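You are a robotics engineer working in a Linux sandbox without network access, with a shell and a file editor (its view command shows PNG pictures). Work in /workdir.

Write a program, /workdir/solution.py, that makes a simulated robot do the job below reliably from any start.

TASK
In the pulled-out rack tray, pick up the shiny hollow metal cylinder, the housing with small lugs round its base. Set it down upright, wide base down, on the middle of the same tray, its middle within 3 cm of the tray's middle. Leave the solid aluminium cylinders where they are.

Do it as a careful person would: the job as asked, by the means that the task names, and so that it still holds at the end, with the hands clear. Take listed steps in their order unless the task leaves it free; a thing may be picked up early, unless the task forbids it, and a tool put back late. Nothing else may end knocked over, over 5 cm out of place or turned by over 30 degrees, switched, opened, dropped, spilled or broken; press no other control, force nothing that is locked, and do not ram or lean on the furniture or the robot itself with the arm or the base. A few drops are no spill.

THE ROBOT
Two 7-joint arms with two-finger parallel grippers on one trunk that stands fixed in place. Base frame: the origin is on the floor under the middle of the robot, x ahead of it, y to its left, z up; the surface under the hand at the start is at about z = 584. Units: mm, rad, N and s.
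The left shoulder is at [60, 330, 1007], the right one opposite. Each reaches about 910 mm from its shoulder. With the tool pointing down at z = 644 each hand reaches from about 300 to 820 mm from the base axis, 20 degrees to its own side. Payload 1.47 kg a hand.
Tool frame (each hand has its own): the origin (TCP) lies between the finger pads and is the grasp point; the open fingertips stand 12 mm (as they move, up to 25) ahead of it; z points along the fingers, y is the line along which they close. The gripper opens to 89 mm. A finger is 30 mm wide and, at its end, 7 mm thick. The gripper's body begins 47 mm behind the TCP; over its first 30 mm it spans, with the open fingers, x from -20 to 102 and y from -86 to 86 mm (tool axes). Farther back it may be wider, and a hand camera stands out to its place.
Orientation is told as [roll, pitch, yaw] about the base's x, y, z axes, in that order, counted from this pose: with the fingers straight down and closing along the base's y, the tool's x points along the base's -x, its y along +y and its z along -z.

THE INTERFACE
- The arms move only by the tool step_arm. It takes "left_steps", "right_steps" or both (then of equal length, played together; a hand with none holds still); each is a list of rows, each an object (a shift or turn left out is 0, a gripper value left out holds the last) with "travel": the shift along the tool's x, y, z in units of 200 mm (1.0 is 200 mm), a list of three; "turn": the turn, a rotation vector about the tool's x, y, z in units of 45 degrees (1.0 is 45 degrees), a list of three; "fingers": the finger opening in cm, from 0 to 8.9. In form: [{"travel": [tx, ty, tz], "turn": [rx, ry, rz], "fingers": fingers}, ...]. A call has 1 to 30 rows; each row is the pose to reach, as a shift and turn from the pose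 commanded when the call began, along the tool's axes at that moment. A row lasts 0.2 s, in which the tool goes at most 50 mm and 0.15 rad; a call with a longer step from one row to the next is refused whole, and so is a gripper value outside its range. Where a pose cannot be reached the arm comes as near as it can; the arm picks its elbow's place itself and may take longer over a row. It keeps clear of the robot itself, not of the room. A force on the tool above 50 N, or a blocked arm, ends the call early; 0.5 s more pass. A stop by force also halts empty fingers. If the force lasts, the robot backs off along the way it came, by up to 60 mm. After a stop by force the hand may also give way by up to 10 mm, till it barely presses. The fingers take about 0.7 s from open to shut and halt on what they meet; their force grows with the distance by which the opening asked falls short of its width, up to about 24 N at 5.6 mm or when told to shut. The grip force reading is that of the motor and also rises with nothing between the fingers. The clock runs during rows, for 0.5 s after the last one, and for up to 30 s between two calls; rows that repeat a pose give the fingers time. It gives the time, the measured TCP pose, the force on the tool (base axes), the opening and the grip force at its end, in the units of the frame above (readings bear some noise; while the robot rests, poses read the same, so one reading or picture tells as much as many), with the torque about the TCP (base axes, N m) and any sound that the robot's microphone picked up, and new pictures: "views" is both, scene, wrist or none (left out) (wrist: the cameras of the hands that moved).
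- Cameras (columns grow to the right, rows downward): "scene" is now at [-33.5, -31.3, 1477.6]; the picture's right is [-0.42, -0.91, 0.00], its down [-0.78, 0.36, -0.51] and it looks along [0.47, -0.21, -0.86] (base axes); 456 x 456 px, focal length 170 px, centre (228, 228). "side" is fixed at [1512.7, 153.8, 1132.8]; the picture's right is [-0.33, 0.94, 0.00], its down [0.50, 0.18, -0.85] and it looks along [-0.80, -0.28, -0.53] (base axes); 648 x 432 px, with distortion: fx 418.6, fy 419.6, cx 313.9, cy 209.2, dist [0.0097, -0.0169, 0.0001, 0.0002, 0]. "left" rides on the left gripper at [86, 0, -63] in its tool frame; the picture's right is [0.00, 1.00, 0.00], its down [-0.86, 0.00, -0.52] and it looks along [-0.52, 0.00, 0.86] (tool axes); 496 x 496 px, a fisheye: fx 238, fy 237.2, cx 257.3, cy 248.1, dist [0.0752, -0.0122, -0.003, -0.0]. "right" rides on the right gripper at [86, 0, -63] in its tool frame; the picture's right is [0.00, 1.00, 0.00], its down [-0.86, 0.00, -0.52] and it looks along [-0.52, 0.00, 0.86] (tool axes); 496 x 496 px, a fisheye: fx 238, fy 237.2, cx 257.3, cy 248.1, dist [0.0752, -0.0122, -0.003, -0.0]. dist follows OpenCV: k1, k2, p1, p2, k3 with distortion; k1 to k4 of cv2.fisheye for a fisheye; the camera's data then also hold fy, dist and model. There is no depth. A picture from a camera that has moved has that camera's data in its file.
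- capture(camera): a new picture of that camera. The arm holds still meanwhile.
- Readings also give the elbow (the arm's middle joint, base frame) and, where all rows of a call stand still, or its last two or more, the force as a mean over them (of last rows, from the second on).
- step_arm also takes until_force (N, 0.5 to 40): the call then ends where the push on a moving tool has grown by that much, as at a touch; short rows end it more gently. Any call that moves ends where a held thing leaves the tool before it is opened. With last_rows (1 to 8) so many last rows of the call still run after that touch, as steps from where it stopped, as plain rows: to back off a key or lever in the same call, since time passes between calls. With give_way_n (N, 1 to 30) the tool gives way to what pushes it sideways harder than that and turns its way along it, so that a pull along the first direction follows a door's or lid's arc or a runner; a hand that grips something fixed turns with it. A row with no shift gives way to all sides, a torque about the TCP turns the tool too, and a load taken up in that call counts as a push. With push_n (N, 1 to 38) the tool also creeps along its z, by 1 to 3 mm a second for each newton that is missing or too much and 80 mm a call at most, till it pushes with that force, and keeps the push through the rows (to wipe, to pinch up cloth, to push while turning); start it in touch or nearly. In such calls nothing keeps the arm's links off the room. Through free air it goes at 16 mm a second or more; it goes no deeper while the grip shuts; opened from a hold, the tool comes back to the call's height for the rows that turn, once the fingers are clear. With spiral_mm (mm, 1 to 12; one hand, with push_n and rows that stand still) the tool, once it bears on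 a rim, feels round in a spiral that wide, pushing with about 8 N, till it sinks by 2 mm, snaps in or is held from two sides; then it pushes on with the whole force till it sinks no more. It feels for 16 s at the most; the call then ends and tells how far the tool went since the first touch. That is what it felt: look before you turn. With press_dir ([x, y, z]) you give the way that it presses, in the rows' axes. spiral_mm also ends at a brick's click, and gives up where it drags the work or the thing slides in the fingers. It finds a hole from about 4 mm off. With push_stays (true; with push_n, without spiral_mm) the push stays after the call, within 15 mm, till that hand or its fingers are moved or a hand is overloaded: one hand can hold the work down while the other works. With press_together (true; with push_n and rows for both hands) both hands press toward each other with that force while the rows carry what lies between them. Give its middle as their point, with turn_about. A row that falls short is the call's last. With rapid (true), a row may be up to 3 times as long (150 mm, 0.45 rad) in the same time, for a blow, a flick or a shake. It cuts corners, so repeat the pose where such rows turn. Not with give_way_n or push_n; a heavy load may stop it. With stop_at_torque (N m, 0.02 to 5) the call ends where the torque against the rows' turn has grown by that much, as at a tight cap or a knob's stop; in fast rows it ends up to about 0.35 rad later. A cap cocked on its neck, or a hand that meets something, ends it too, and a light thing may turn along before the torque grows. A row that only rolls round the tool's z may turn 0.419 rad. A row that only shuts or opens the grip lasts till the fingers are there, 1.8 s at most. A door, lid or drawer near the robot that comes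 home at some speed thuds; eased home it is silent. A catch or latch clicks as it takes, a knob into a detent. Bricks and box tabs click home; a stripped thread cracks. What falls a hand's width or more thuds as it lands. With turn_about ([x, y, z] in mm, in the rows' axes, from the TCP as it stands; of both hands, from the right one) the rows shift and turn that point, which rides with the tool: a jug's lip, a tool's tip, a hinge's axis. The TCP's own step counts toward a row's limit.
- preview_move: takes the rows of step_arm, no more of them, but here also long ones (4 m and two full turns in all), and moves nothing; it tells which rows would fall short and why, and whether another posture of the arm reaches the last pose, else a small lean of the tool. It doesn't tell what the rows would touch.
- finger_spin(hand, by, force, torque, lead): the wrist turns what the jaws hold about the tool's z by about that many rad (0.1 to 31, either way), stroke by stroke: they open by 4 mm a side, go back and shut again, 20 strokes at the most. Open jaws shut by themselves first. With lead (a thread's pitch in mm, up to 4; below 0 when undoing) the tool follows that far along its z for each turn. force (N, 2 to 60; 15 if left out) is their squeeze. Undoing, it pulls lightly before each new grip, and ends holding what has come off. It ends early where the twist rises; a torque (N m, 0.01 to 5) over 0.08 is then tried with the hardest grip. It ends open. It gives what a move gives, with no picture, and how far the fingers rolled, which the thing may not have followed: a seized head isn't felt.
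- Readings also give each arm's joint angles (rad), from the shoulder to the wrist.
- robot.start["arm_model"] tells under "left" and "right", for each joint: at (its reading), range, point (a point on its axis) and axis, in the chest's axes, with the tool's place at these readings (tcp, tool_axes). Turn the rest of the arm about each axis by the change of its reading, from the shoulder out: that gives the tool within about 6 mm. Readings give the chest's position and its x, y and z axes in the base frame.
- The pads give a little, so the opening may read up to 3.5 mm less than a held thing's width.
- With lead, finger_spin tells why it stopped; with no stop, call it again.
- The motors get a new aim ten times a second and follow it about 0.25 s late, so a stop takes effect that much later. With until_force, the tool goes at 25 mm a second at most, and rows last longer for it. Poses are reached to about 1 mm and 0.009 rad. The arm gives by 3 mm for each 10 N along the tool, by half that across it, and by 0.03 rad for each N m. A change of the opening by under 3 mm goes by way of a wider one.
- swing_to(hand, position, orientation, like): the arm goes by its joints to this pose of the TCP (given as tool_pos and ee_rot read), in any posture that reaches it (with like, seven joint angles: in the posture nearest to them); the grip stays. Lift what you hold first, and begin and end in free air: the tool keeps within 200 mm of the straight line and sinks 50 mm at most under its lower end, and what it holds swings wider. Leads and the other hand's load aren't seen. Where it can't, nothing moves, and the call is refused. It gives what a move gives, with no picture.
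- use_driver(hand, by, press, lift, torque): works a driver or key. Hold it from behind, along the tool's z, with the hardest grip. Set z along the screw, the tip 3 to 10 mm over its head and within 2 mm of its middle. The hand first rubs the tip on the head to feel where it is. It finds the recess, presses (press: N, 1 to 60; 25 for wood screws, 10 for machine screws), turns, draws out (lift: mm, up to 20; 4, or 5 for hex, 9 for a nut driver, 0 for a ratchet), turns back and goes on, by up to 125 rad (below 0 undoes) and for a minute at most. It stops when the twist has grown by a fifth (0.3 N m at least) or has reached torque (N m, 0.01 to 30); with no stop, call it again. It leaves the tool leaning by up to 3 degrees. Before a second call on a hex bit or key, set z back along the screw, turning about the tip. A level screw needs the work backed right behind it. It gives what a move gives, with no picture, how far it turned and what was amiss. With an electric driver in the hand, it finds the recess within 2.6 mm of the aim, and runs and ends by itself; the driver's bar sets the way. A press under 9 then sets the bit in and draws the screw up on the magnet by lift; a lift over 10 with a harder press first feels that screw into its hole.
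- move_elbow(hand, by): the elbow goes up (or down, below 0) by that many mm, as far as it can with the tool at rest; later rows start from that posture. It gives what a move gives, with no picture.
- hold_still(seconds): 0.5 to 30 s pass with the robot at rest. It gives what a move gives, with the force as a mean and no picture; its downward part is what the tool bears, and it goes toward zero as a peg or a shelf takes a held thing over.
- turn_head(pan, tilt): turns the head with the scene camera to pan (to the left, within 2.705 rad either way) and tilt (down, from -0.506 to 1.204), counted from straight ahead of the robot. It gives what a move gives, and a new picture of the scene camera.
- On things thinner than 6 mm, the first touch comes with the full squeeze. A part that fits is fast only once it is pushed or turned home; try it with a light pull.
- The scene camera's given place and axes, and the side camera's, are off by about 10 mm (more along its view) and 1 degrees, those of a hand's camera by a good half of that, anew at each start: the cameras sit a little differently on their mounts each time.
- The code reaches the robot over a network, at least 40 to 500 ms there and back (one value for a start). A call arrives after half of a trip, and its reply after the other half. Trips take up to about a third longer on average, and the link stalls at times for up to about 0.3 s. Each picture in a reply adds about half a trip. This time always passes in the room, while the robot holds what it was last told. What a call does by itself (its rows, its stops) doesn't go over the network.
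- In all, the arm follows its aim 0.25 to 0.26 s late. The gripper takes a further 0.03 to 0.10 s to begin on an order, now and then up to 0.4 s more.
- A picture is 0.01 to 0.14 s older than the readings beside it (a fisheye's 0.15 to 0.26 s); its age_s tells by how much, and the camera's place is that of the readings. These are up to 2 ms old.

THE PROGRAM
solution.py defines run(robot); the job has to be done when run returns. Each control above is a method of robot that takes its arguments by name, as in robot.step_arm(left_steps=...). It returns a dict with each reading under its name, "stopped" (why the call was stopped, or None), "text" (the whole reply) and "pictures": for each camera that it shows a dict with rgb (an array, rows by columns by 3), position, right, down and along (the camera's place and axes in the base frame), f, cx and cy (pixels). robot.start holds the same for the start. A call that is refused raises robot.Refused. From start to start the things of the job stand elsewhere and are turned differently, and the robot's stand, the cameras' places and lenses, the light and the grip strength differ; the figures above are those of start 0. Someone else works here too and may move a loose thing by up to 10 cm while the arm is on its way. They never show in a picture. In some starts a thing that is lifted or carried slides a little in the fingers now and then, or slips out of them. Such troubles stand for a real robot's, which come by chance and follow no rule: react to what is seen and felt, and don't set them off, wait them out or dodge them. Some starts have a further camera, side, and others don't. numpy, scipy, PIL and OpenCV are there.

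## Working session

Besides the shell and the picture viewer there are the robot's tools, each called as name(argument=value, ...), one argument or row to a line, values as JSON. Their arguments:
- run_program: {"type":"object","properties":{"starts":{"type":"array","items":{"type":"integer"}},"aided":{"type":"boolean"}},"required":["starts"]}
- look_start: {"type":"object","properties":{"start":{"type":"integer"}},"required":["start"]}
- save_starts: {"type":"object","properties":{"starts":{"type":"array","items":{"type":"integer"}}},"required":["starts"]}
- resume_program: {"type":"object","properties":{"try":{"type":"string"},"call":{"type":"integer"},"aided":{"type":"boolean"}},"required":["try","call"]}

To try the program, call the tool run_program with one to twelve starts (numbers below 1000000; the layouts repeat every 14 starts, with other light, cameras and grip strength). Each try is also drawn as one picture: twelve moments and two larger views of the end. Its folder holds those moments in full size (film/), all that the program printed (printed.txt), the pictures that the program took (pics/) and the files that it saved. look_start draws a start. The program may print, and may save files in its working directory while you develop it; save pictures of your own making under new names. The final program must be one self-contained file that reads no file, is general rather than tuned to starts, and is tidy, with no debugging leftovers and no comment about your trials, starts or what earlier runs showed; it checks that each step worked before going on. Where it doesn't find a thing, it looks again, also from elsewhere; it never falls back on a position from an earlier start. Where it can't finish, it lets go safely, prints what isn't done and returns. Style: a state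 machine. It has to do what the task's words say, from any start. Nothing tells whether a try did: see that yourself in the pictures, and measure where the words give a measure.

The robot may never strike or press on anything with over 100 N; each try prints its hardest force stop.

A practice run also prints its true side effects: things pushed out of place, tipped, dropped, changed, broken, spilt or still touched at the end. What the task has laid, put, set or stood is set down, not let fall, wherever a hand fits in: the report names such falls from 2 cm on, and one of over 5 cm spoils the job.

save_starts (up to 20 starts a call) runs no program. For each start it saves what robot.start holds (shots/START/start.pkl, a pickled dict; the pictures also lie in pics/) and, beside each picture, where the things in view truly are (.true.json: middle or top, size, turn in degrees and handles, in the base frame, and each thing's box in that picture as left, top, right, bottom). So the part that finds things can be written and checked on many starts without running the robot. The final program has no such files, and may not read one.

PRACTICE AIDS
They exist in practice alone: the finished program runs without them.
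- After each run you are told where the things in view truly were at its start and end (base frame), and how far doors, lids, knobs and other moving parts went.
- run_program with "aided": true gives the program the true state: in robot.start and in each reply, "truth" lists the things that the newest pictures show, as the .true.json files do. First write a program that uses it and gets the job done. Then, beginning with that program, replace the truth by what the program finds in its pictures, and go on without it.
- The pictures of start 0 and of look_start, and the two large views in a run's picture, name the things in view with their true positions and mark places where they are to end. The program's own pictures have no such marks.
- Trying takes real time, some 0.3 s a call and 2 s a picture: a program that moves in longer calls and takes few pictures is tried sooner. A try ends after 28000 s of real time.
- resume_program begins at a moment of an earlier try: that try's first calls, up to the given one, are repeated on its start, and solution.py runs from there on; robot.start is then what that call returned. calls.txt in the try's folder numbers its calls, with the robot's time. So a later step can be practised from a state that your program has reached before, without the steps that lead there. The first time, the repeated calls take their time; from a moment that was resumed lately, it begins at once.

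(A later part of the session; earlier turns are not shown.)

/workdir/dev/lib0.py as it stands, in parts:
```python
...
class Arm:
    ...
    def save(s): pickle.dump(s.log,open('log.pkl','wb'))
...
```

run_program(
  starts=[20020,21421,32832,43221,54618,65875,76950,87647,98890,109377,210500,321997],
)

```text
start 20020: the program ran to its end; ended at 86 s after 33 calls; force stops 0; side effects: none; picture: runs/025_start20020/film.png
truly, at the start (base frame, mm): machined housing middle [312.0, -247.0, 612.0], turned 148.0 degrees; upper middle rack tray top [700.0, -298.0, 584.0], turned 180.0 degrees; 120 x 57 mm aluminium disc middle [646.0, -104.0, 612.0], turned -175.0 degrees; plywood offcut middle [409.0, -668.0, 977.0], turned 180.0 degrees; 89 x 160 mm aluminium billet middle [504.0, -640.0, 841.0], turned -160.0 degrees
truly, at the end (base frame, mm): machined housing middle [701.0, -294.0, 612.0], turned -77.0 degrees; upper middle rack tray top [700.0, -298.0, 584.0], turned 180.0 degrees; upper middle rack drawer middle [700.0, -306.0, 576.0], slid to 527.0 (shut 0.0, open 527.0); 120 x 57 mm aluminium disc middle [646.0, -104.0, 612.0], turned -175.0 degrees; 114 x 57 mm aluminium disc middle [1006.0, -363.0, 612.0], turned -70.0 degrees; 89 x 160 mm aluminium billet middle [504.0, -640.0, 841.0], turned -160.0 degrees; 90 x 90 mm aluminium billet middle [981.0, -101.0, 629.0], turned -140.0 degrees; upper middle drawer runner middle [700.0, -604.0, 563.0], slid to 263.5 (shut 0.0, open 266.0); plywood offcut middle [409.0, -668.0, 977.0], turned 180.0 degrees
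truly, parts that move: upper middle rack drawer slides from 0 (shut) to 527 (open) mm: 527 at the start, 527 to 527 on the way, 527 at the end; upper middle drawer runner slides from 0 (shut) to 266 (open) mm: 263.5 at the start, 263.5 to 263.5 on the way, 263.5 at the end
Done: the housing stands upright, 3 mm from the tray's middle.

start 21421: the program ran to its end; ended at 127 s after 60 calls; force stops 0; side effects: none; picture: runs/025_start21421/film.png
truly, at the start (base frame, mm): machined housing middle [457.0, -229.0, 612.0], turned 24.0 degrees; upper middle rack tray top [700.0, -348.0, 584.0], turned -180.0 degrees; 120 x 57 mm aluminium disc middle [639.0, -154.0, 612.0], turned -175.0 degrees; plywood offcut middle [409.0, -718.0, 977.0], turned -180.0 degrees; 89 x 160 mm aluminium billet middle [504.0, -690.0, 841.0], turned -160.0 degrees; upper middle rack drawer middle [700.0, -356.0, 576.0], slid to 527.0 (shut 0.0, open 527.0)
truly, at the end (base frame, mm): machined housing middle [696.0, -345.0, 612.0], turned 163.0 degrees; upper middle rack tray top [700.0, -348.0, 584.0], turned -180.0 degrees; upper middle rack drawer middle [700.0, -356.0, 576.0], slid to 527.0 (shut 0.0, open 527.0); 120 x 57 mm aluminium disc middle [639.0, -154.0, 612.0], turned -175.0 degrees; 114 x 57 mm aluminium disc middle [999.0, -413.0, 612.0], turned -70.0 degrees; 89 x 160 mm aluminium billet middle [504.0, -690.0, 841.0], turned -160.0 degrees; 90 x 90 mm aluminium billet middle [981.0, -151.0, 629.0], turned -140.0 degrees; upper middle drawer runner middle [700.0, -654.0, 563.0], slid to 263.5 (shut 0.0, open 266.0); plywood offcut middle [409.0, -718.0, 977.0], turned -180.0 degrees
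truly, parts that move: upper middle rack drawer slides from 0 (shut) to 527 (open) mm: 527 at the start, 527 to 527 on the way, 527 at the end; upper middle drawer runner slides from 0 (shut) to 266 (open) mm: 263.5 at the start, 263.5 to 263.5 on the way, 263.5 at the end
Trying again, because the housing slipped out as it was carried.
Trying again, because the hand was stopped on its way up.
Done: the housing stands upright, 2 mm from the tray's middle.

start 32832: the program ran to its end; ended at 95 s after 45 calls; force stops 0; side effects: none; picture: runs/025_start32832/film.png
truly, at the start (base frame, mm): machined housing middle [491.0, -287.0, 612.0], turned -64.0 degrees; upper middle rack tray top [750.0, -298.0, 584.0], turned 180.0 degrees; 89 x 160 mm aluminium billet middle [554.0, -640.0, 841.0], turned -160.0 degrees; plywood offcut middle [459.0, -668.0, 977.0], turned 180.0 degrees; 120 x 57 mm aluminium disc middle [829.0, -104.0, 612.0], turned -175.0 degrees
truly, at the end (base frame, mm): machined housing middle [746.0, -295.0, 612.0], turned 85.0 degrees; upper middle rack tray top [750.0, -298.0, 584.0], turned 180.0 degrees; upper middle rack drawer middle [750.0, -306.0, 576.0], slid to 527.0 (shut 0.0, open 527.0); 120 x 57 mm aluminium disc middle [829.0, -104.0, 612.0], turned -175.0 degrees; 89 x 160 mm aluminium billet middle [554.0, -640.0, 841.0], turned -160.0 degrees; 90 x 90 mm aluminium billet middle [1031.0, -101.0, 629.0], turned -140.0 degrees; upper middle drawer runner middle [750.0, -604.0, 563.0], slid to 263.5 (shut 0.0, open 266.0); plywood offcut middle [459.0, -668.0, 977.0], turned 180.0 degrees
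truly, parts that move: upper middle rack drawer slides from 0 (shut) to 527 (open) mm: 527 at the start, 527 to 527 on the way, 527 at the end; upper middle drawer runner slides from 0 (shut) to 266 (open) mm: 263.5 at the start, 263.5 to 263.5 on the way, 263.5 at the end
Trying again, because the housing slipped out as it was carried.
Done: the housing stands upright, 1 mm from the tray's middle.

start 43221: the program ran to its end; ended at 88 s after 37 calls; force stops 0; side effects: none; picture: runs/025_start43221/film.png
truly, at the start (base frame, mm): machined housing middle [340.0, -204.0, 612.0], turned -111.0 degrees; upper middle rack tray top [700.0, -298.0, 584.0], turned 180.0 degrees; plywood offcut middle [409.0, -668.0, 977.0], turned 180.0 degrees; 89 x 160 mm aluminium billet middle [504.0, -640.0, 841.0], turned -160.0 degrees; 120 x 57 mm aluminium disc middle [734.0, -104.0, 612.0], turned -175.0 degrees
truly, at the end (base frame, mm): machined housing middle [698.0, -295.0, 612.0], turned 14.0 degrees; upper middle rack tray top [700.0, -298.0, 584.0], turned 180.0 degrees; upper middle rack drawer middle [700.0, -306.0, 576.0], slid to 527.0 (shut 0.0, open 527.0); 120 x 57 mm aluminium disc middle [734.0, -104.0, 612.0], turned -175.0 degrees; 89 x 160 mm aluminium billet middle [504.0, -640.0, 841.0], turned -160.0 degrees; 90 x 90 mm aluminium billet middle [981.0, -101.0, 629.0], turned -140.0 degrees; upper middle drawer runner middle [700.0, -604.0, 563.0], slid to 263.5 (shut 0.0, open 266.0); plywood offcut middle [409.0, -668.0, 977.0], turned 180.0 degrees
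truly, parts that move: upper middle rack drawer slides from 0 (shut) to 527 (open) mm: 527 at the start, 527 to 527 on the way, 527 at the end; upper middle drawer runner slides from 0 (shut) to 266 (open) mm: 263.5 at the start, 263.5 to 263.5 on the way, 263.5 at the end
Done: the housing stands upright, 1 mm from the tray's middle.

start 54618: the program ran to its end; ended at 85 s after 38 calls; force stops 0; side effects: none; picture: runs/025_start54618/film.png
truly, at the start (base frame, mm): machined housing middle [346.0, -270.0, 612.0], turned -142.0 degrees; upper middle rack tray top [750.0, -298.0, 584.0], turned 180.0 degrees; plywood offcut middle [459.0, -668.0, 977.0], turned 180.0 degrees; 89 x 160 mm aluminium billet middle [554.0, -640.0, 841.0], turned -160.0 degrees; 120 x 57 mm aluminium disc middle [795.0, -104.0, 612.0], turned -175.0 degrees
truly, at the end (base frame, mm): machined housing middle [750.0, -294.0, 612.0], turned 8.0 degrees; upper middle rack tray top [750.0, -298.0, 584.0], turned 180.0 degrees; upper middle rack drawer middle [750.0, -306.0, 576.0], slid to 527.0 (shut 0.0, open 527.0); 120 x 57 mm aluminium disc middle [795.0, -104.0, 612.0], turned -175.0 degrees; 89 x 160 mm aluminium billet middle [554.0, -640.0, 841.0], turned -160.0 degrees; 90 x 90 mm aluminium billet middle [1031.0, -101.0, 629.0], turned -140.0 degrees; upper middle drawer runner middle [750.0, -604.0, 563.0], slid to 263.5 (shut 0.0, open 266.0); plywood offcut middle [459.0, -668.0, 977.0], turned 180.0 degrees
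truly, parts that move: upper middle rack drawer slides from 0 (shut) to 527 (open) mm: 527 at the start, 526.9 to 527 on the way, 527 at the end; upper middle drawer runner slides from 0 (shut) to 266 (open) mm: 263.5 at the start, 263.5 to 263.5 on the way, 263.5 at the end
Done: the housing stands upright, 3 mm from the tray's middle.

start 65875: the program ran to its end; ended at 90 s after 38 calls; force stops 0; side effects: none; picture: runs/025_start65875/film.png
truly, at the start (base frame, mm): machined housing middle [333.0, -270.0, 612.0], turned 99.0 degrees; upper middle rack tray top [750.0, -298.0, 584.0], turned 180.0 degrees; plywood offcut middle [459.0, -668.0, 977.0], turned 180.0 degrees; 89 x 160 mm aluminium billet middle [554.0, -640.0, 841.0], turned -160.0 degrees; 120 x 57 mm aluminium disc middle [750.0, -148.0, 612.0], turned -175.0 degrees; upper middle rack drawer middle [750.0, -306.0, 576.0], slid to 527.0 (shut 0.0, open 527.0)
truly, at the end (base frame, mm): machined housing middle [747.0, -296.0, 612.0], turned -104.0 degrees; upper middle rack tray top [750.0, -298.0, 584.0], turned 180.0 degrees; upper middle rack drawer middle [750.0, -306.0, 576.0], slid to 526.9 (shut 0.0, open 527.0); 120 x 57 mm aluminium disc middle [750.0, -148.0, 612.0], turned -175.0 degrees; 89 x 160 mm aluminium billet middle [554.0, -640.0, 841.0], turned -160.0 degrees; 90 x 90 mm aluminium billet middle [1031.0, -102.0, 629.0], turned -140.0 degrees; upper middle drawer runner middle [750.0, -604.0, 563.0], slid to 263.4 (shut 0.0, open 266.0); plywood offcut middle [459.0, -668.0, 977.0], turned 180.0 degrees; 114 x 57 mm aluminium disc middle [1110.0, -408.0, 612.0], turned -70.0 degrees
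truly, parts that move: upper middle rack drawer slides from 0 (shut) to 527 (open) mm: 527 at the start, 526.9 to 527 on the way, 526.9 at the end; upper middle drawer runner slides from 0 (shut) to 266 (open) mm: 263.5 at the start, 263.4 to 263.5 on the way, 263.4 at the end
Done: the housing stands upright, 1 mm from the tray's middle.

start 76950: the program ran to its end; ended at 77 s after 32 calls; force stops 0; side effects: none; picture: runs/025_start76950/film.png
truly, at the start (base frame, mm): machined housing middle [365.0, -263.0, 612.0], turned -36.0 degrees; upper middle rack tray top [700.0, -298.0, 584.0], turned 180.0 degrees; 120 x 57 mm aluminium disc middle [553.0, -104.0, 612.0], turned -175.0 degrees; 89 x 160 mm aluminium billet middle [504.0, -640.0, 841.0], turned -160.0 degrees; plywood offcut middle [409.0, -668.0, 977.0], turned 180.0 degrees
truly, at the end (base frame, mm): machined housing middle [697.0, -294.0, 612.0], turned 104.0 degrees; upper middle rack tray top [700.0, -298.0, 584.0], turned 180.0 degrees; upper middle rack drawer middle [700.0, -306.0, 576.0], slid to 527.0 (shut 0.0, open 527.0); 114 x 57 mm aluminium disc middle [913.0, -363.0, 612.0], turned -70.0 degrees; 120 x 57 mm aluminium disc middle [553.0, -104.0, 612.0], turned -175.0 degrees; 89 x 160 mm aluminium billet middle [504.0, -640.0, 841.0], turned -160.0 degrees; 90 x 90 mm aluminium billet middle [981.0, -101.0, 629.0], turned -140.0 degrees; upper middle drawer runner middle [700.0, -604.0, 563.0], slid to 263.5 (shut 0.0, open 266.0); plywood offcut middle [409.0, -668.0, 977.0], turned 180.0 degrees
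truly, parts that move: upper middle rack drawer slides from 0 (shut) to 527 (open) mm: 527 at the start, 527 to 527 on the way, 527 at the end; upper middle drawer runner slides from 0 (shut) to 266 (open) mm: 263.5 at the start, 263.5 to 263.5 on the way, 263.5 at the end
Done: the housing stands upright, 2 mm from the tray's middle.

start 87647: the program ran to its end; ended at 77 s after 33 calls; force stops 0; side effects: none; picture: runs/025_start87647/film.png
truly, at the start (base frame, mm): machined housing middle [371.0, -329.0, 612.0], turned 10.0 degrees; upper middle rack tray top [750.0, -298.0, 584.0], turned 180.0 degrees; 120 x 57 mm aluminium disc middle [650.0, -104.0, 612.0], turned -175.0 degrees; plywood offcut middle [459.0, -668.0, 977.0], turned 180.0 degrees; 89 x 160 mm aluminium billet middle [554.0, -640.0, 841.0], turned -160.0 degrees
truly, at the end (base frame, mm): machined housing middle [749.0, -295.0, 612.0], turned 165.0 degrees; upper middle rack tray top [750.0, -298.0, 584.0], turned 180.0 degrees; upper middle rack drawer middle [750.0, -306.0, 576.0], slid to 527.0 (shut 0.0, open 527.0); 120 x 57 mm aluminium disc middle [650.0, -104.0, 612.0], turned -175.0 degrees; 114 x 57 mm aluminium disc middle [1010.0, -363.0, 612.0], turned -70.0 degrees; 89 x 160 mm aluminium billet middle [554.0, -640.0, 841.0], turned -160.0 degrees; 90 x 90 mm aluminium billet middle [1031.0, -101.0, 629.0], turned -140.0 degrees; upper middle drawer runner middle [750.0, -604.0, 563.0], slid to 263.5 (shut 0.0, open 266.0); plywood offcut middle [459.0, -668.0, 977.0], turned 180.0 degrees
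truly, parts that move: upper middle rack drawer slides from 0 (shut) to 527 (open) mm: 527 at the start, 527 to 527 on the way, 527 at the end; upper middle drawer runner slides from 0 (shut) to 266 (open) mm: 263.5 at the start, 263.5 to 263.5 on the way, 263.5 at the end
Done: the housing stands upright, 1 mm from the tray's middle.

start 98890: the program ran to its end; ended at 95 s after 45 calls; force stops 0; side effects: none; picture: runs/025_start98890/film.png
truly, at the start (base frame, mm): machined housing middle [523.0, -250.0, 612.0], turned -136.0 degrees; upper middle rack tray top [800.0, -298.0, 584.0], turned 180.0 degrees; 120 x 57 mm aluminium disc middle [765.0, -104.0, 612.0], turned -175.0 degrees; plywood offcut middle [509.0, -668.0, 977.0], turned 180.0 degrees; 89 x 160 mm aluminium billet middle [604.0, -640.0, 841.0], turned -160.0 degrees
truly, at the end (base frame, mm): machined housing middle [797.0, -294.0, 612.0], turned -12.0 degrees; upper middle rack tray top [800.0, -298.0, 584.0], turned 180.0 degrees; upper middle rack drawer middle [800.0, -306.0, 576.0], slid to 527.0 (shut 0.0, open 527.0); 120 x 57 mm aluminium disc middle [765.0, -104.0, 612.0], turned -175.0 degrees; 89 x 160 mm aluminium billet middle [604.0, -640.0, 841.0], turned -160.0 degrees; 90 x 90 mm aluminium billet middle [1081.0, -101.0, 629.0], turned -140.0 degrees; 114 x 57 mm aluminium disc middle [1125.0, -363.0, 612.0], turned -70.0 degrees; upper middle drawer runner middle [800.0, -604.0, 563.0], slid to 263.5 (shut 0.0, open 266.0); plywood offcut middle [509.0, -668.0, 977.0], turned 180.0 degrees
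truly, parts that move: upper middle rack drawer slides from 0 (shut) to 527 (open) mm: 527 at the start, 527 to 527 on the way, 527 at the end; upper middle drawer runner slides from 0 (shut) to 266 (open) mm: 263.5 at the start, 263.5 to 263.5 on the way, 263.5 at the end
Trying again, because the housing slipped out as it was carried.
Done: the housing stands upright, 1 mm from the tray's middle.

start 109377: the program ran to its end; ended at 79 s after 33 calls; force stops 0; side effects: none; picture: runs/025_start109377/film.png
truly, at the start (base frame, mm): machined housing middle [540.0, -140.0, 612.0], turned -84.0 degrees; upper middle rack tray top [700.0, -298.0, 584.0], turned -180.0 degrees; 120 x 57 mm aluminium disc middle [700.0, -151.0, 612.0], turned -175.0 degrees; 89 x 160 mm aluminium billet middle [504.0, -640.0, 841.0], turned -160.0 degrees
truly, at the end (base frame, mm): machined housing middle [696.0, -295.0, 612.0], turned -21.0 degrees; upper middle rack tray top [700.0, -298.0, 584.0], turned -180.0 degrees; upper middle rack drawer middle [700.0, -306.0, 576.0], slid to 527.0 (shut 0.0, open 527.0); 120 x 57 mm aluminium disc middle [700.0, -151.0, 612.0], turned -175.0 degrees; 90 x 90 mm aluminium billet middle [981.0, -101.0, 629.0], turned -140.0 degrees; 89 x 160 mm aluminium billet middle [504.0, -640.0, 841.0], turned -160.0 degrees; upper middle drawer runner middle [700.0, -604.0, 563.0], slid to 263.5 (shut 0.0, open 266.0); 114 x 57 mm aluminium disc middle [1060.0, -410.0, 612.0], turned -70.0 degrees; plywood offcut middle [409.0, -668.0, 977.0], turned -180.0 degrees
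truly, parts that move: upper middle rack drawer slides from 0 (shut) to 527 (open) mm: 527 at the start, 527 to 527 on the way, 527 at the end; upper middle drawer runner slides from 0 (shut) to 266 (open) mm: 263.5 at the start, 263.5 to 263.5 on the way, 263.5 at the end
Done: the housing stands upright, 1 mm from the tray's middle.

start 210500: the program ran to its end; ended at 73 s after 32 calls; force stops 0; side effects: none; picture: runs/025_start210500/film.png
truly, at the start (base frame, mm): machined housing middle [482.0, -81.0, 612.0], turned -23.0 degrees; upper middle rack tray top [700.0, -248.0, 584.0], turned 180.0 degrees; 120 x 57 mm aluminium disc middle [806.0, -54.0, 612.0], turned -175.0 degrees; plywood offcut middle [409.0, -618.0, 977.0], turned 180.0 degrees; 89 x 160 mm aluminium billet middle [504.0, -590.0, 841.0], turned -160.0 degrees; upper middle rack drawer middle [700.0, -256.0, 576.0], slid to 527.0 (shut 0.0, open 527.0); 90 x 90 mm aluminium billet middle [981.0, -51.0, 629.0], turned -140.0 degrees
truly, at the end (base frame, mm): machined housing middle [701.0, -246.0, 612.0], turned 60.0 degrees; upper middle rack tray top [700.0, -248.0, 584.0], turned 180.0 degrees; upper middle rack drawer middle [700.0, -256.0, 576.0], slid to 527.0 (shut 0.0, open 527.0); 120 x 57 mm aluminium disc middle [806.0, -54.0, 612.0], turned -175.0 degrees; 89 x 160 mm aluminium billet middle [504.0, -590.0, 841.0], turned -160.0 degrees; 90 x 90 mm aluminium billet middle [981.0, -51.0, 629.0], turned -140.0 degrees; upper middle drawer runner middle [700.0, -554.0, 563.0], slid to 263.5 (shut 0.0, open 266.0); plywood offcut middle [409.0, -618.0, 977.0], turned 180.0 degrees
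truly, parts that move: upper middle rack drawer slides from 0 (shut) to 527 (open) mm: 527 at the start, 527 to 527 on the way, 527 at the end; upper middle drawer runner slides from 0 (shut) to 266 (open) mm: 263.5 at the start, 263.5 to 263.5 on the way, 263.5 at the end
Done: the housing stands upright, 2 mm from the tray's middle.

start 321997: the program ran to its end; ended at 73 s after 33 calls; force stops 0; side effects: none; picture: runs/025_start321997/film.png
truly, at the start (base frame, mm): machined housing middle [424.0, -112.0, 612.0], turned -79.0 degrees; upper middle rack tray top [800.0, -248.0, 584.0], turned -180.0 degrees; 120 x 57 mm aluminium disc middle [658.0, -54.0, 612.0], turned -175.0 degrees; plywood offcut middle [509.0, -618.0, 977.0], turned -180.0 degrees; 89 x 160 mm aluminium billet middle [604.0, -590.0, 841.0], turned -160.0 degrees
truly, at the end (base frame, mm): machined housing middle [799.0, -248.0, 612.0], turned 53.0 degrees; upper middle rack tray top [800.0, -248.0, 584.0], turned -180.0 degrees; upper middle rack drawer middle [800.0, -256.0, 576.0], slid to 527.0 (shut 0.0, open 527.0); 114 x 57 mm aluminium disc middle [1018.0, -313.0, 612.0], turned -70.0 degrees; 120 x 57 mm aluminium disc middle [658.0, -54.0, 612.0], turned -175.0 degrees; 89 x 160 mm aluminium billet middle [604.0, -590.0, 841.0], turned -160.0 degrees; 90 x 90 mm aluminium billet middle [1081.0, -51.0, 629.0], turned -140.0 degrees; upper middle drawer runner middle [800.0, -553.0, 563.0], slid to 263.5 (shut 0.0, open 266.0); plywood offcut middle [509.0, -618.0, 977.0], turned -180.0 degrees
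truly, parts that move: upper middle rack drawer slides from 0 (shut) to 527 (open) mm: 527 at the start, 527 to 527 on the way, 527 at the end; upper middle drawer runner slides from 0 (shut) to 266 (open) mm: 263.5 at the start, 263.5 to 263.5 on the way, 263.5 at the end
Done: the housing stands upright, 2 mm from the tray's middle.
```

```bash
cd /workdir && grep -n -B2 -A3 hold_still runs/025_start21421/calls.txt | sed -n 5,20p; python3 - <<'E'
from PIL import Image, ImageDraw
import glob
ds=sorted(glob.glob('runs/025_*'))
W=Image.new('RGB',(4*330,3*330))
for i,d in enumerate(ds):
    im=Image.open(sorted(glob.glob(d+'/pics/*right.png'))[-1]).convert('RGB').crop((80,60,440,420)).resize((330,330),Image.LANCZOS)
    ImageDraw.Draw(im).text((4,4),d[9:],fill='yellow'); W.paste(im,(330*(i%4),330*(i//4)))
W.save('dev/final_ends.png')
E
```

```text
--
24-24 52.4 s step_arm
25-25 56.3 s step_arm
26:26 57.4 s hold_still
27-27 58.3 s step_arm
28:28 59.5 s hold_still
29-29 61.5 s step_arm
30-30 63.5 s step_arm
31:31 64.6 s hold_still
32-32 66.1 s step_arm
33-33 66.2 s capture
34-34 72.4 s step_arm
```

View /workdir/dev/final_ends.png

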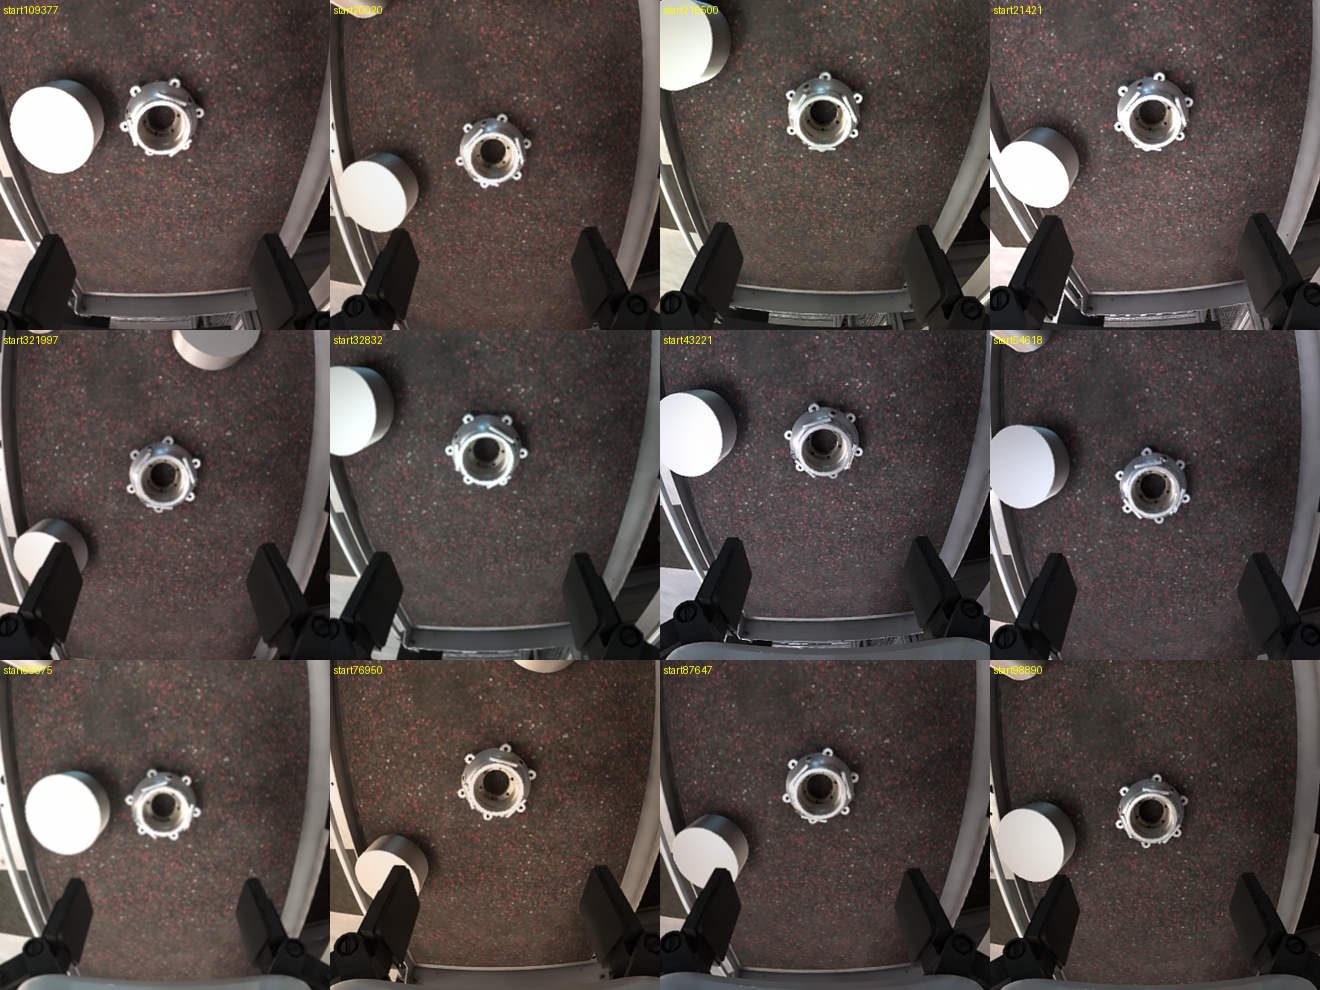

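```bash
cd /workdir && cat > solution.py <<'E'
def run(robot):
    s=robot.start
    print({k:s[k] for k in ('t','stopped','right_tool_pos','right_ft_force','right_opening')})
E
```

```text
(no output)
```

resume_program(
  try="025_start21421",
  call=27,
)

```text
start 21421: the program ran to its end; ended at 58 s after 0 calls; force stops 0; side effects: none; picture: runs/026_start21421/film.png
truly, at the start (base frame, mm): machined housing middle [457.0, -229.0, 612.0], turned 24.0 degrees; upper middle rack tray top [700.0, -348.0, 584.0], turned -180.0 degrees; 120 x 57 mm aluminium disc middle [639.0, -154.0, 612.0], turned -175.0 degrees; plywood offcut middle [409.0, -718.0, 977.0], turned -180.0 degrees; 89 x 160 mm aluminium billet middle [504.0, -690.0, 841.0], turned -160.0 degrees; upper middle rack drawer middle [700.0, -356.0, 576.0], slid to 527.0 (shut 0.0, open 527.0)
truly, at the end (base frame, mm): machined housing middle [699.0, -344.0, 612.0], turned 161.0 degrees; upper middle rack tray top [700.0, -348.0, 584.0], turned -180.0 degrees; upper middle rack drawer middle [700.0, -356.0, 576.0], slid to 527.0 (shut 0.0, open 527.0); 120 x 57 mm aluminium disc middle [639.0, -154.0, 612.0], turned -175.0 degrees; 114 x 57 mm aluminium disc middle [999.0, -413.0, 612.0], turned -70.0 degrees; 90 x 90 mm aluminium billet middle [981.0, -151.0, 629.0], turned -140.0 degrees; upper middle drawer runner middle [700.0, -654.0, 563.0], slid to 263.5 (shut 0.0, open 266.0)
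truly, parts that move: upper middle rack drawer slides from 0 (shut) to 527 (open) mm: 527 at the start, 527 to 527 on the way, 527 at the end; upper middle drawer runner slides from 0 (shut) to 266 (open) mm: 263.5 at the start, 263.5 to 263.5 on the way, 263.5 at the end
{'t': 58.3, 'stopped': 'stopped in row 1 (right hand): the held thing left the tool; the commanded pose is now the measured one', 'right_tool_pos': [701.3, -313.5, 685.7], 'right_ft_force': [0.1, -0.8, -0.2], 'right_opening': 0.1}
```

```bash
cd /workdir && cp main.py solution.py && cmp solution.py runs/025_start21421/solution.py && python3 -c "print([n%14 for n in [430008,541113,652002,763005,874019,985011]])"
```

```text
[12, 13, 8, 5, 13, 13]
```

run_program(
  starts=[430008,541113,652002,763005,874019,985011],
)

```text
start 430008: the program ran to its end; ended at 74 s after 33 calls; force stops 0; side effects: none; picture: runs/027_start430008/film.png
truly, at the start (base frame, mm): machined housing middle [473.0, -118.0, 612.0], turned -129.0 degrees; upper middle rack tray top [750.0, -298.0, 584.0], turned 180.0 degrees; 120 x 57 mm aluminium disc middle [750.0, -135.0, 612.0], turned -175.0 degrees; 89 x 160 mm aluminium billet middle [554.0, -640.0, 841.0], turned -160.0 degrees; plywood offcut middle [459.0, -668.0, 977.0], turned 180.0 degrees
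truly, at the end (base frame, mm): machined housing middle [745.0, -294.0, 612.0], turned -26.0 degrees; upper middle rack tray top [750.0, -298.0, 584.0], turned 180.0 degrees; upper middle rack drawer middle [750.0, -306.0, 576.0], slid to 527.0 (shut 0.0, open 527.0); 120 x 57 mm aluminium disc middle [750.0, -135.0, 612.0], turned -175.0 degrees; 89 x 160 mm aluminium billet middle [554.0, -640.0, 841.0], turned -160.0 degrees; 90 x 90 mm aluminium billet middle [1031.0, -101.0, 629.0], turned -140.0 degrees; upper middle drawer runner middle [750.0, -604.0, 563.0], slid to 263.5 (shut 0.0, open 266.0); plywood offcut middle [459.0, -668.0, 977.0], turned 180.0 degrees; 114 x 57 mm aluminium disc middle [1110.0, -394.0, 612.0], turned -70.0 degrees
truly, parts that move: upper middle rack drawer slides from 0 (shut) to 527 (open) mm: 527 at the start, 527 to 527 on the way, 527 at the end; upper middle drawer runner slides from 0 (shut) to 266 (open) mm: 263.5 at the start, 263.5 to 263.5 on the way, 263.5 at the end
Done: the housing stands upright, 2 mm from the tray's middle.

start 541113: the program ran to its end; ended at 80 s after 32 calls; force stops 0; side effects: none; picture: runs/027_start541113/film.png
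truly, at the start (base frame, mm): machined housing middle [414.0, -141.0, 612.0], turned -64.0 degrees; upper middle rack tray top [700.0, -248.0, 584.0], turned 180.0 degrees; 120 x 57 mm aluminium disc middle [629.0, -54.0, 612.0], turned -175.0 degrees; 89 x 160 mm aluminium billet middle [504.0, -590.0, 841.0], turned -160.0 degrees; plywood offcut middle [409.0, -618.0, 977.0], turned 180.0 degrees
truly, at the end (base frame, mm): machined housing middle [698.0, -246.0, 612.0], turned 61.0 degrees; upper middle rack tray top [700.0, -248.0, 584.0], turned 180.0 degrees; upper middle rack drawer middle [700.0, -256.0, 576.0], slid to 527.0 (shut 0.0, open 527.0); 120 x 57 mm aluminium disc middle [629.0, -54.0, 612.0], turned -175.0 degrees; 114 x 57 mm aluminium disc middle [989.0, -313.0, 612.0], turned -70.0 degrees; 89 x 160 mm aluminium billet middle [504.0, -590.0, 841.0], turned -160.0 degrees; 90 x 90 mm aluminium billet middle [981.0, -51.0, 629.0], turned -140.0 degrees; upper middle drawer runner middle [700.0, -554.0, 563.0], slid to 263.5 (shut 0.0, open 266.0); plywood offcut middle [409.0, -618.0, 977.0], turned 180.0 degrees
truly, parts that move: upper middle rack drawer slides from 0 (shut) to 527 (open) mm: 527 at the start, 527 to 527 on the way, 527 at the end; upper middle drawer runner slides from 0 (shut) to 266 (open) mm: 263.5 at the start, 263.5 to 263.5 on the way, 263.5 at the end
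Done: the housing stands upright, 1 mm from the tray's middle.

start 652002: the program ran to its end; ended at 73 s after 32 calls; force stops 0; side effects: none; picture: runs/027_start652002/film.png
truly, at the start (base frame, mm): machined housing middle [523.0, -250.0, 612.0], turned -136.0 degrees; upper middle rack tray top [800.0, -298.0, 584.0], turned -180.0 degrees; 89 x 160 mm aluminium billet middle [604.0, -640.0, 841.0], turned -160.0 degrees; plywood offcut middle [509.0, -668.0, 977.0], turned -180.0 degrees; 120 x 57 mm aluminium disc middle [765.0, -104.0, 612.0], turned -175.0 degrees
truly, at the end (base frame, mm): machined housing middle [797.0, -294.0, 612.0], turned -16.0 degrees; upper middle rack tray top [800.0, -298.0, 584.0], turned -180.0 degrees; upper middle rack drawer middle [800.0, -306.0, 576.0], slid to 527.0 (shut 0.0, open 527.0); 120 x 57 mm aluminium disc middle [765.0, -104.0, 612.0], turned -175.0 degrees; 89 x 160 mm aluminium billet middle [604.0, -640.0, 841.0], turned -160.0 degrees; 90 x 90 mm aluminium billet middle [1081.0, -101.0, 629.0], turned -140.0 degrees; 114 x 57 mm aluminium disc middle [1125.0, -363.0, 612.0], turned -70.0 degrees; upper middle drawer runner middle [800.0, -604.0, 563.0], slid to 263.5 (shut 0.0, open 266.0); plywood offcut middle [509.0, -668.0, 977.0], turned -180.0 degrees
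truly, parts that move: upper middle rack drawer slides from 0 (shut) to 527 (open) mm: 527 at the start, 527 to 527 on the way, 527 at the end; upper middle drawer runner slides from 0 (shut) to 266 (open) mm: 263.5 at the start, 263.5 to 263.5 on the way, 263.5 at the end
Done: the housing stands upright, 1 mm from the tray's middle.

start 763005: the program ran to its end; ended at 75 s after 33 calls; force stops 0; side effects: none; picture: runs/027_start763005/film.png
truly, at the start (base frame, mm): machined housing middle [333.0, -270.0, 612.0], turned 99.0 degrees; upper middle rack tray top [750.0, -298.0, 584.0], turned 180.0 degrees; 89 x 160 mm aluminium billet middle [554.0, -640.0, 841.0], turned -160.0 degrees; plywood offcut middle [459.0, -668.0, 977.0], turned 180.0 degrees; 120 x 57 mm aluminium disc middle [750.0, -148.0, 612.0], turned -175.0 degrees
truly, at the end (base frame, mm): machined housing middle [749.0, -294.0, 612.0], turned -124.0 degrees; upper middle rack tray top [750.0, -298.0, 584.0], turned 180.0 degrees; upper middle rack drawer middle [750.0, -306.0, 576.0], slid to 527.0 (shut 0.0, open 527.0); 120 x 57 mm aluminium disc middle [750.0, -148.0, 612.0], turned -175.0 degrees; 89 x 160 mm aluminium billet middle [554.0, -640.0, 841.0], turned -160.0 degrees; 90 x 90 mm aluminium billet middle [1031.0, -101.0, 629.0], turned -140.0 degrees; upper middle drawer runner middle [750.0, -604.0, 563.0], slid to 263.5 (shut 0.0, open 266.0); plywood offcut middle [459.0, -668.0, 977.0], turned 180.0 degrees; 114 x 57 mm aluminium disc middle [1110.0, -407.0, 612.0], turned -70.0 degrees
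truly, parts that move: upper middle rack drawer slides from 0 (shut) to 527 (open) mm: 527 at the start, 527 to 527 on the way, 527 at the end; upper middle drawer runner slides from 0 (shut) to 266 (open) mm: 263.5 at the start, 263.5 to 263.5 on the way, 263.5 at the end
Done: the housing stands upright, 1 mm from the tray's middle.

start 874019: the program ran to its end; ended at 83 s after 37 calls; force stops 0; side effects: none; picture: runs/027_start874019/film.png
truly, at the start (base frame, mm): machined housing middle [414.0, -141.0, 612.0], turned -64.0 degrees; upper middle rack tray top [700.0, -248.0, 584.0], turned 180.0 degrees; 120 x 57 mm aluminium disc middle [629.0, -54.0, 612.0], turned -175.0 degrees; plywood offcut middle [409.0, -618.0, 977.0], turned 180.0 degrees; 89 x 160 mm aluminium billet middle [504.0, -590.0, 841.0], turned -160.0 degrees; upper middle rack drawer middle [700.0, -256.0, 576.0], slid to 527.0 (shut 0.0, open 527.0)
truly, at the end (base frame, mm): machined housing middle [698.0, -245.0, 612.0], turned 21.0 degrees; upper middle rack tray top [700.0, -248.0, 584.0], turned 180.0 degrees; upper middle rack drawer middle [700.0, -256.0, 576.0], slid to 527.0 (shut 0.0, open 527.0); 120 x 57 mm aluminium disc middle [629.0, -54.0, 612.0], turned -175.0 degrees; 114 x 57 mm aluminium disc middle [989.0, -313.0, 612.0], turned -70.0 degrees; 89 x 160 mm aluminium billet middle [504.0, -590.0, 841.0], turned -160.0 degrees; 90 x 90 mm aluminium billet middle [981.0, -51.0, 629.0], turned -140.0 degrees; upper middle drawer runner middle [700.0, -554.0, 563.0], slid to 263.5 (shut 0.0, open 266.0); plywood offcut middle [409.0, -618.0, 977.0], turned 180.0 degrees
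truly, parts that move: upper middle rack drawer slides from 0 (shut) to 527 (open) mm: 527 at the start, 527 to 527 on the way, 527 at the end; upper middle drawer runner slides from 0 (shut) to 266 (open) mm: 263.5 at the start, 263.5 to 263.5 on the way, 263.5 at the end
Done: the housing stands upright, 2 mm from the tray's middle.

start 985011: the program ran to its end; ended at 227 s after 105 calls; force stops 0; side effects: none; picture: runs/027_start985011/film.png
truly, at the start (base frame, mm): machined housing middle [414.0, -141.0, 612.0], turned -64.0 degrees; upper middle rack tray top [700.0, -248.0, 584.0], turned 180.0 degrees; 120 x 57 mm aluminium disc middle [629.0, -54.0, 612.0], turned -175.0 degrees; plywood offcut middle [409.0, -618.0, 977.0], turned 180.0 degrees; 89 x 160 mm aluminium billet middle [504.0, -590.0, 841.0], turned -160.0 degrees; upper middle rack drawer middle [700.0, -256.0, 576.0], slid to 527.0 (shut 0.0, open 527.0)
truly, at the end (base frame, mm): machined housing middle [699.0, -247.0, 612.0], turned 51.0 degrees; upper middle rack tray top [700.0, -248.0, 584.0], turned 180.0 degrees; upper middle rack drawer middle [700.0, -256.0, 576.0], slid to 527.0 (shut 0.0, open 527.0); 120 x 57 mm aluminium disc middle [629.0, -54.0, 612.0], turned -175.0 degrees; 114 x 57 mm aluminium disc middle [989.0, -313.0, 612.0], turned -70.0 degrees; 89 x 160 mm aluminium billet middle [504.0, -590.0, 841.0], turned -160.0 degrees; 90 x 90 mm aluminium billet middle [981.0, -51.0, 629.0], turned -140.0 degrees; upper middle drawer runner middle [700.0, -554.0, 563.0], slid to 263.5 (shut 0.0, open 266.0); plywood offcut middle [409.0, -618.0, 977.0], turned 180.0 degrees
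truly, parts that move: upper middle rack drawer slides from 0 (shut) to 527 (open) mm: 527 at the start, 527 to 527 on the way, 527 at the end; upper middle drawer runner slides from 0 (shut) to 266 (open) mm: 263.5 at the start, 263.5 to 263.5 on the way, 263.5 at the end
Trying again, because the housing slipped out as it was lifted.
Trying again, because the housing slipped out as it was carried.
Trying again, because the housing slipped out as it was carried.
Trying again, because the housing slipped out as it was lifted.
Trying again, because the housing slipped out as it was carried.
Done: the housing stands upright, 1 mm from the tray's middle.
```

```bash
cd /workdir && cmp solution.py main.py && cmp solution.py runs/027_start985011/solution.py && echo "final file in place"; grep -c "slipped" runs/025_*/printed.txt runs/027_*/printed.txt | grep -v ":0"; grep -l "^Done" runs/025_*/printed.txt runs/027_*/printed.txt | wc -l
```

```text
final file in place
runs/025_start21421/printed.txt:1
runs/025_start32832/printed.txt:1
runs/025_start98890/printed.txt:1
runs/027_start985011/printed.txt:5
18
```

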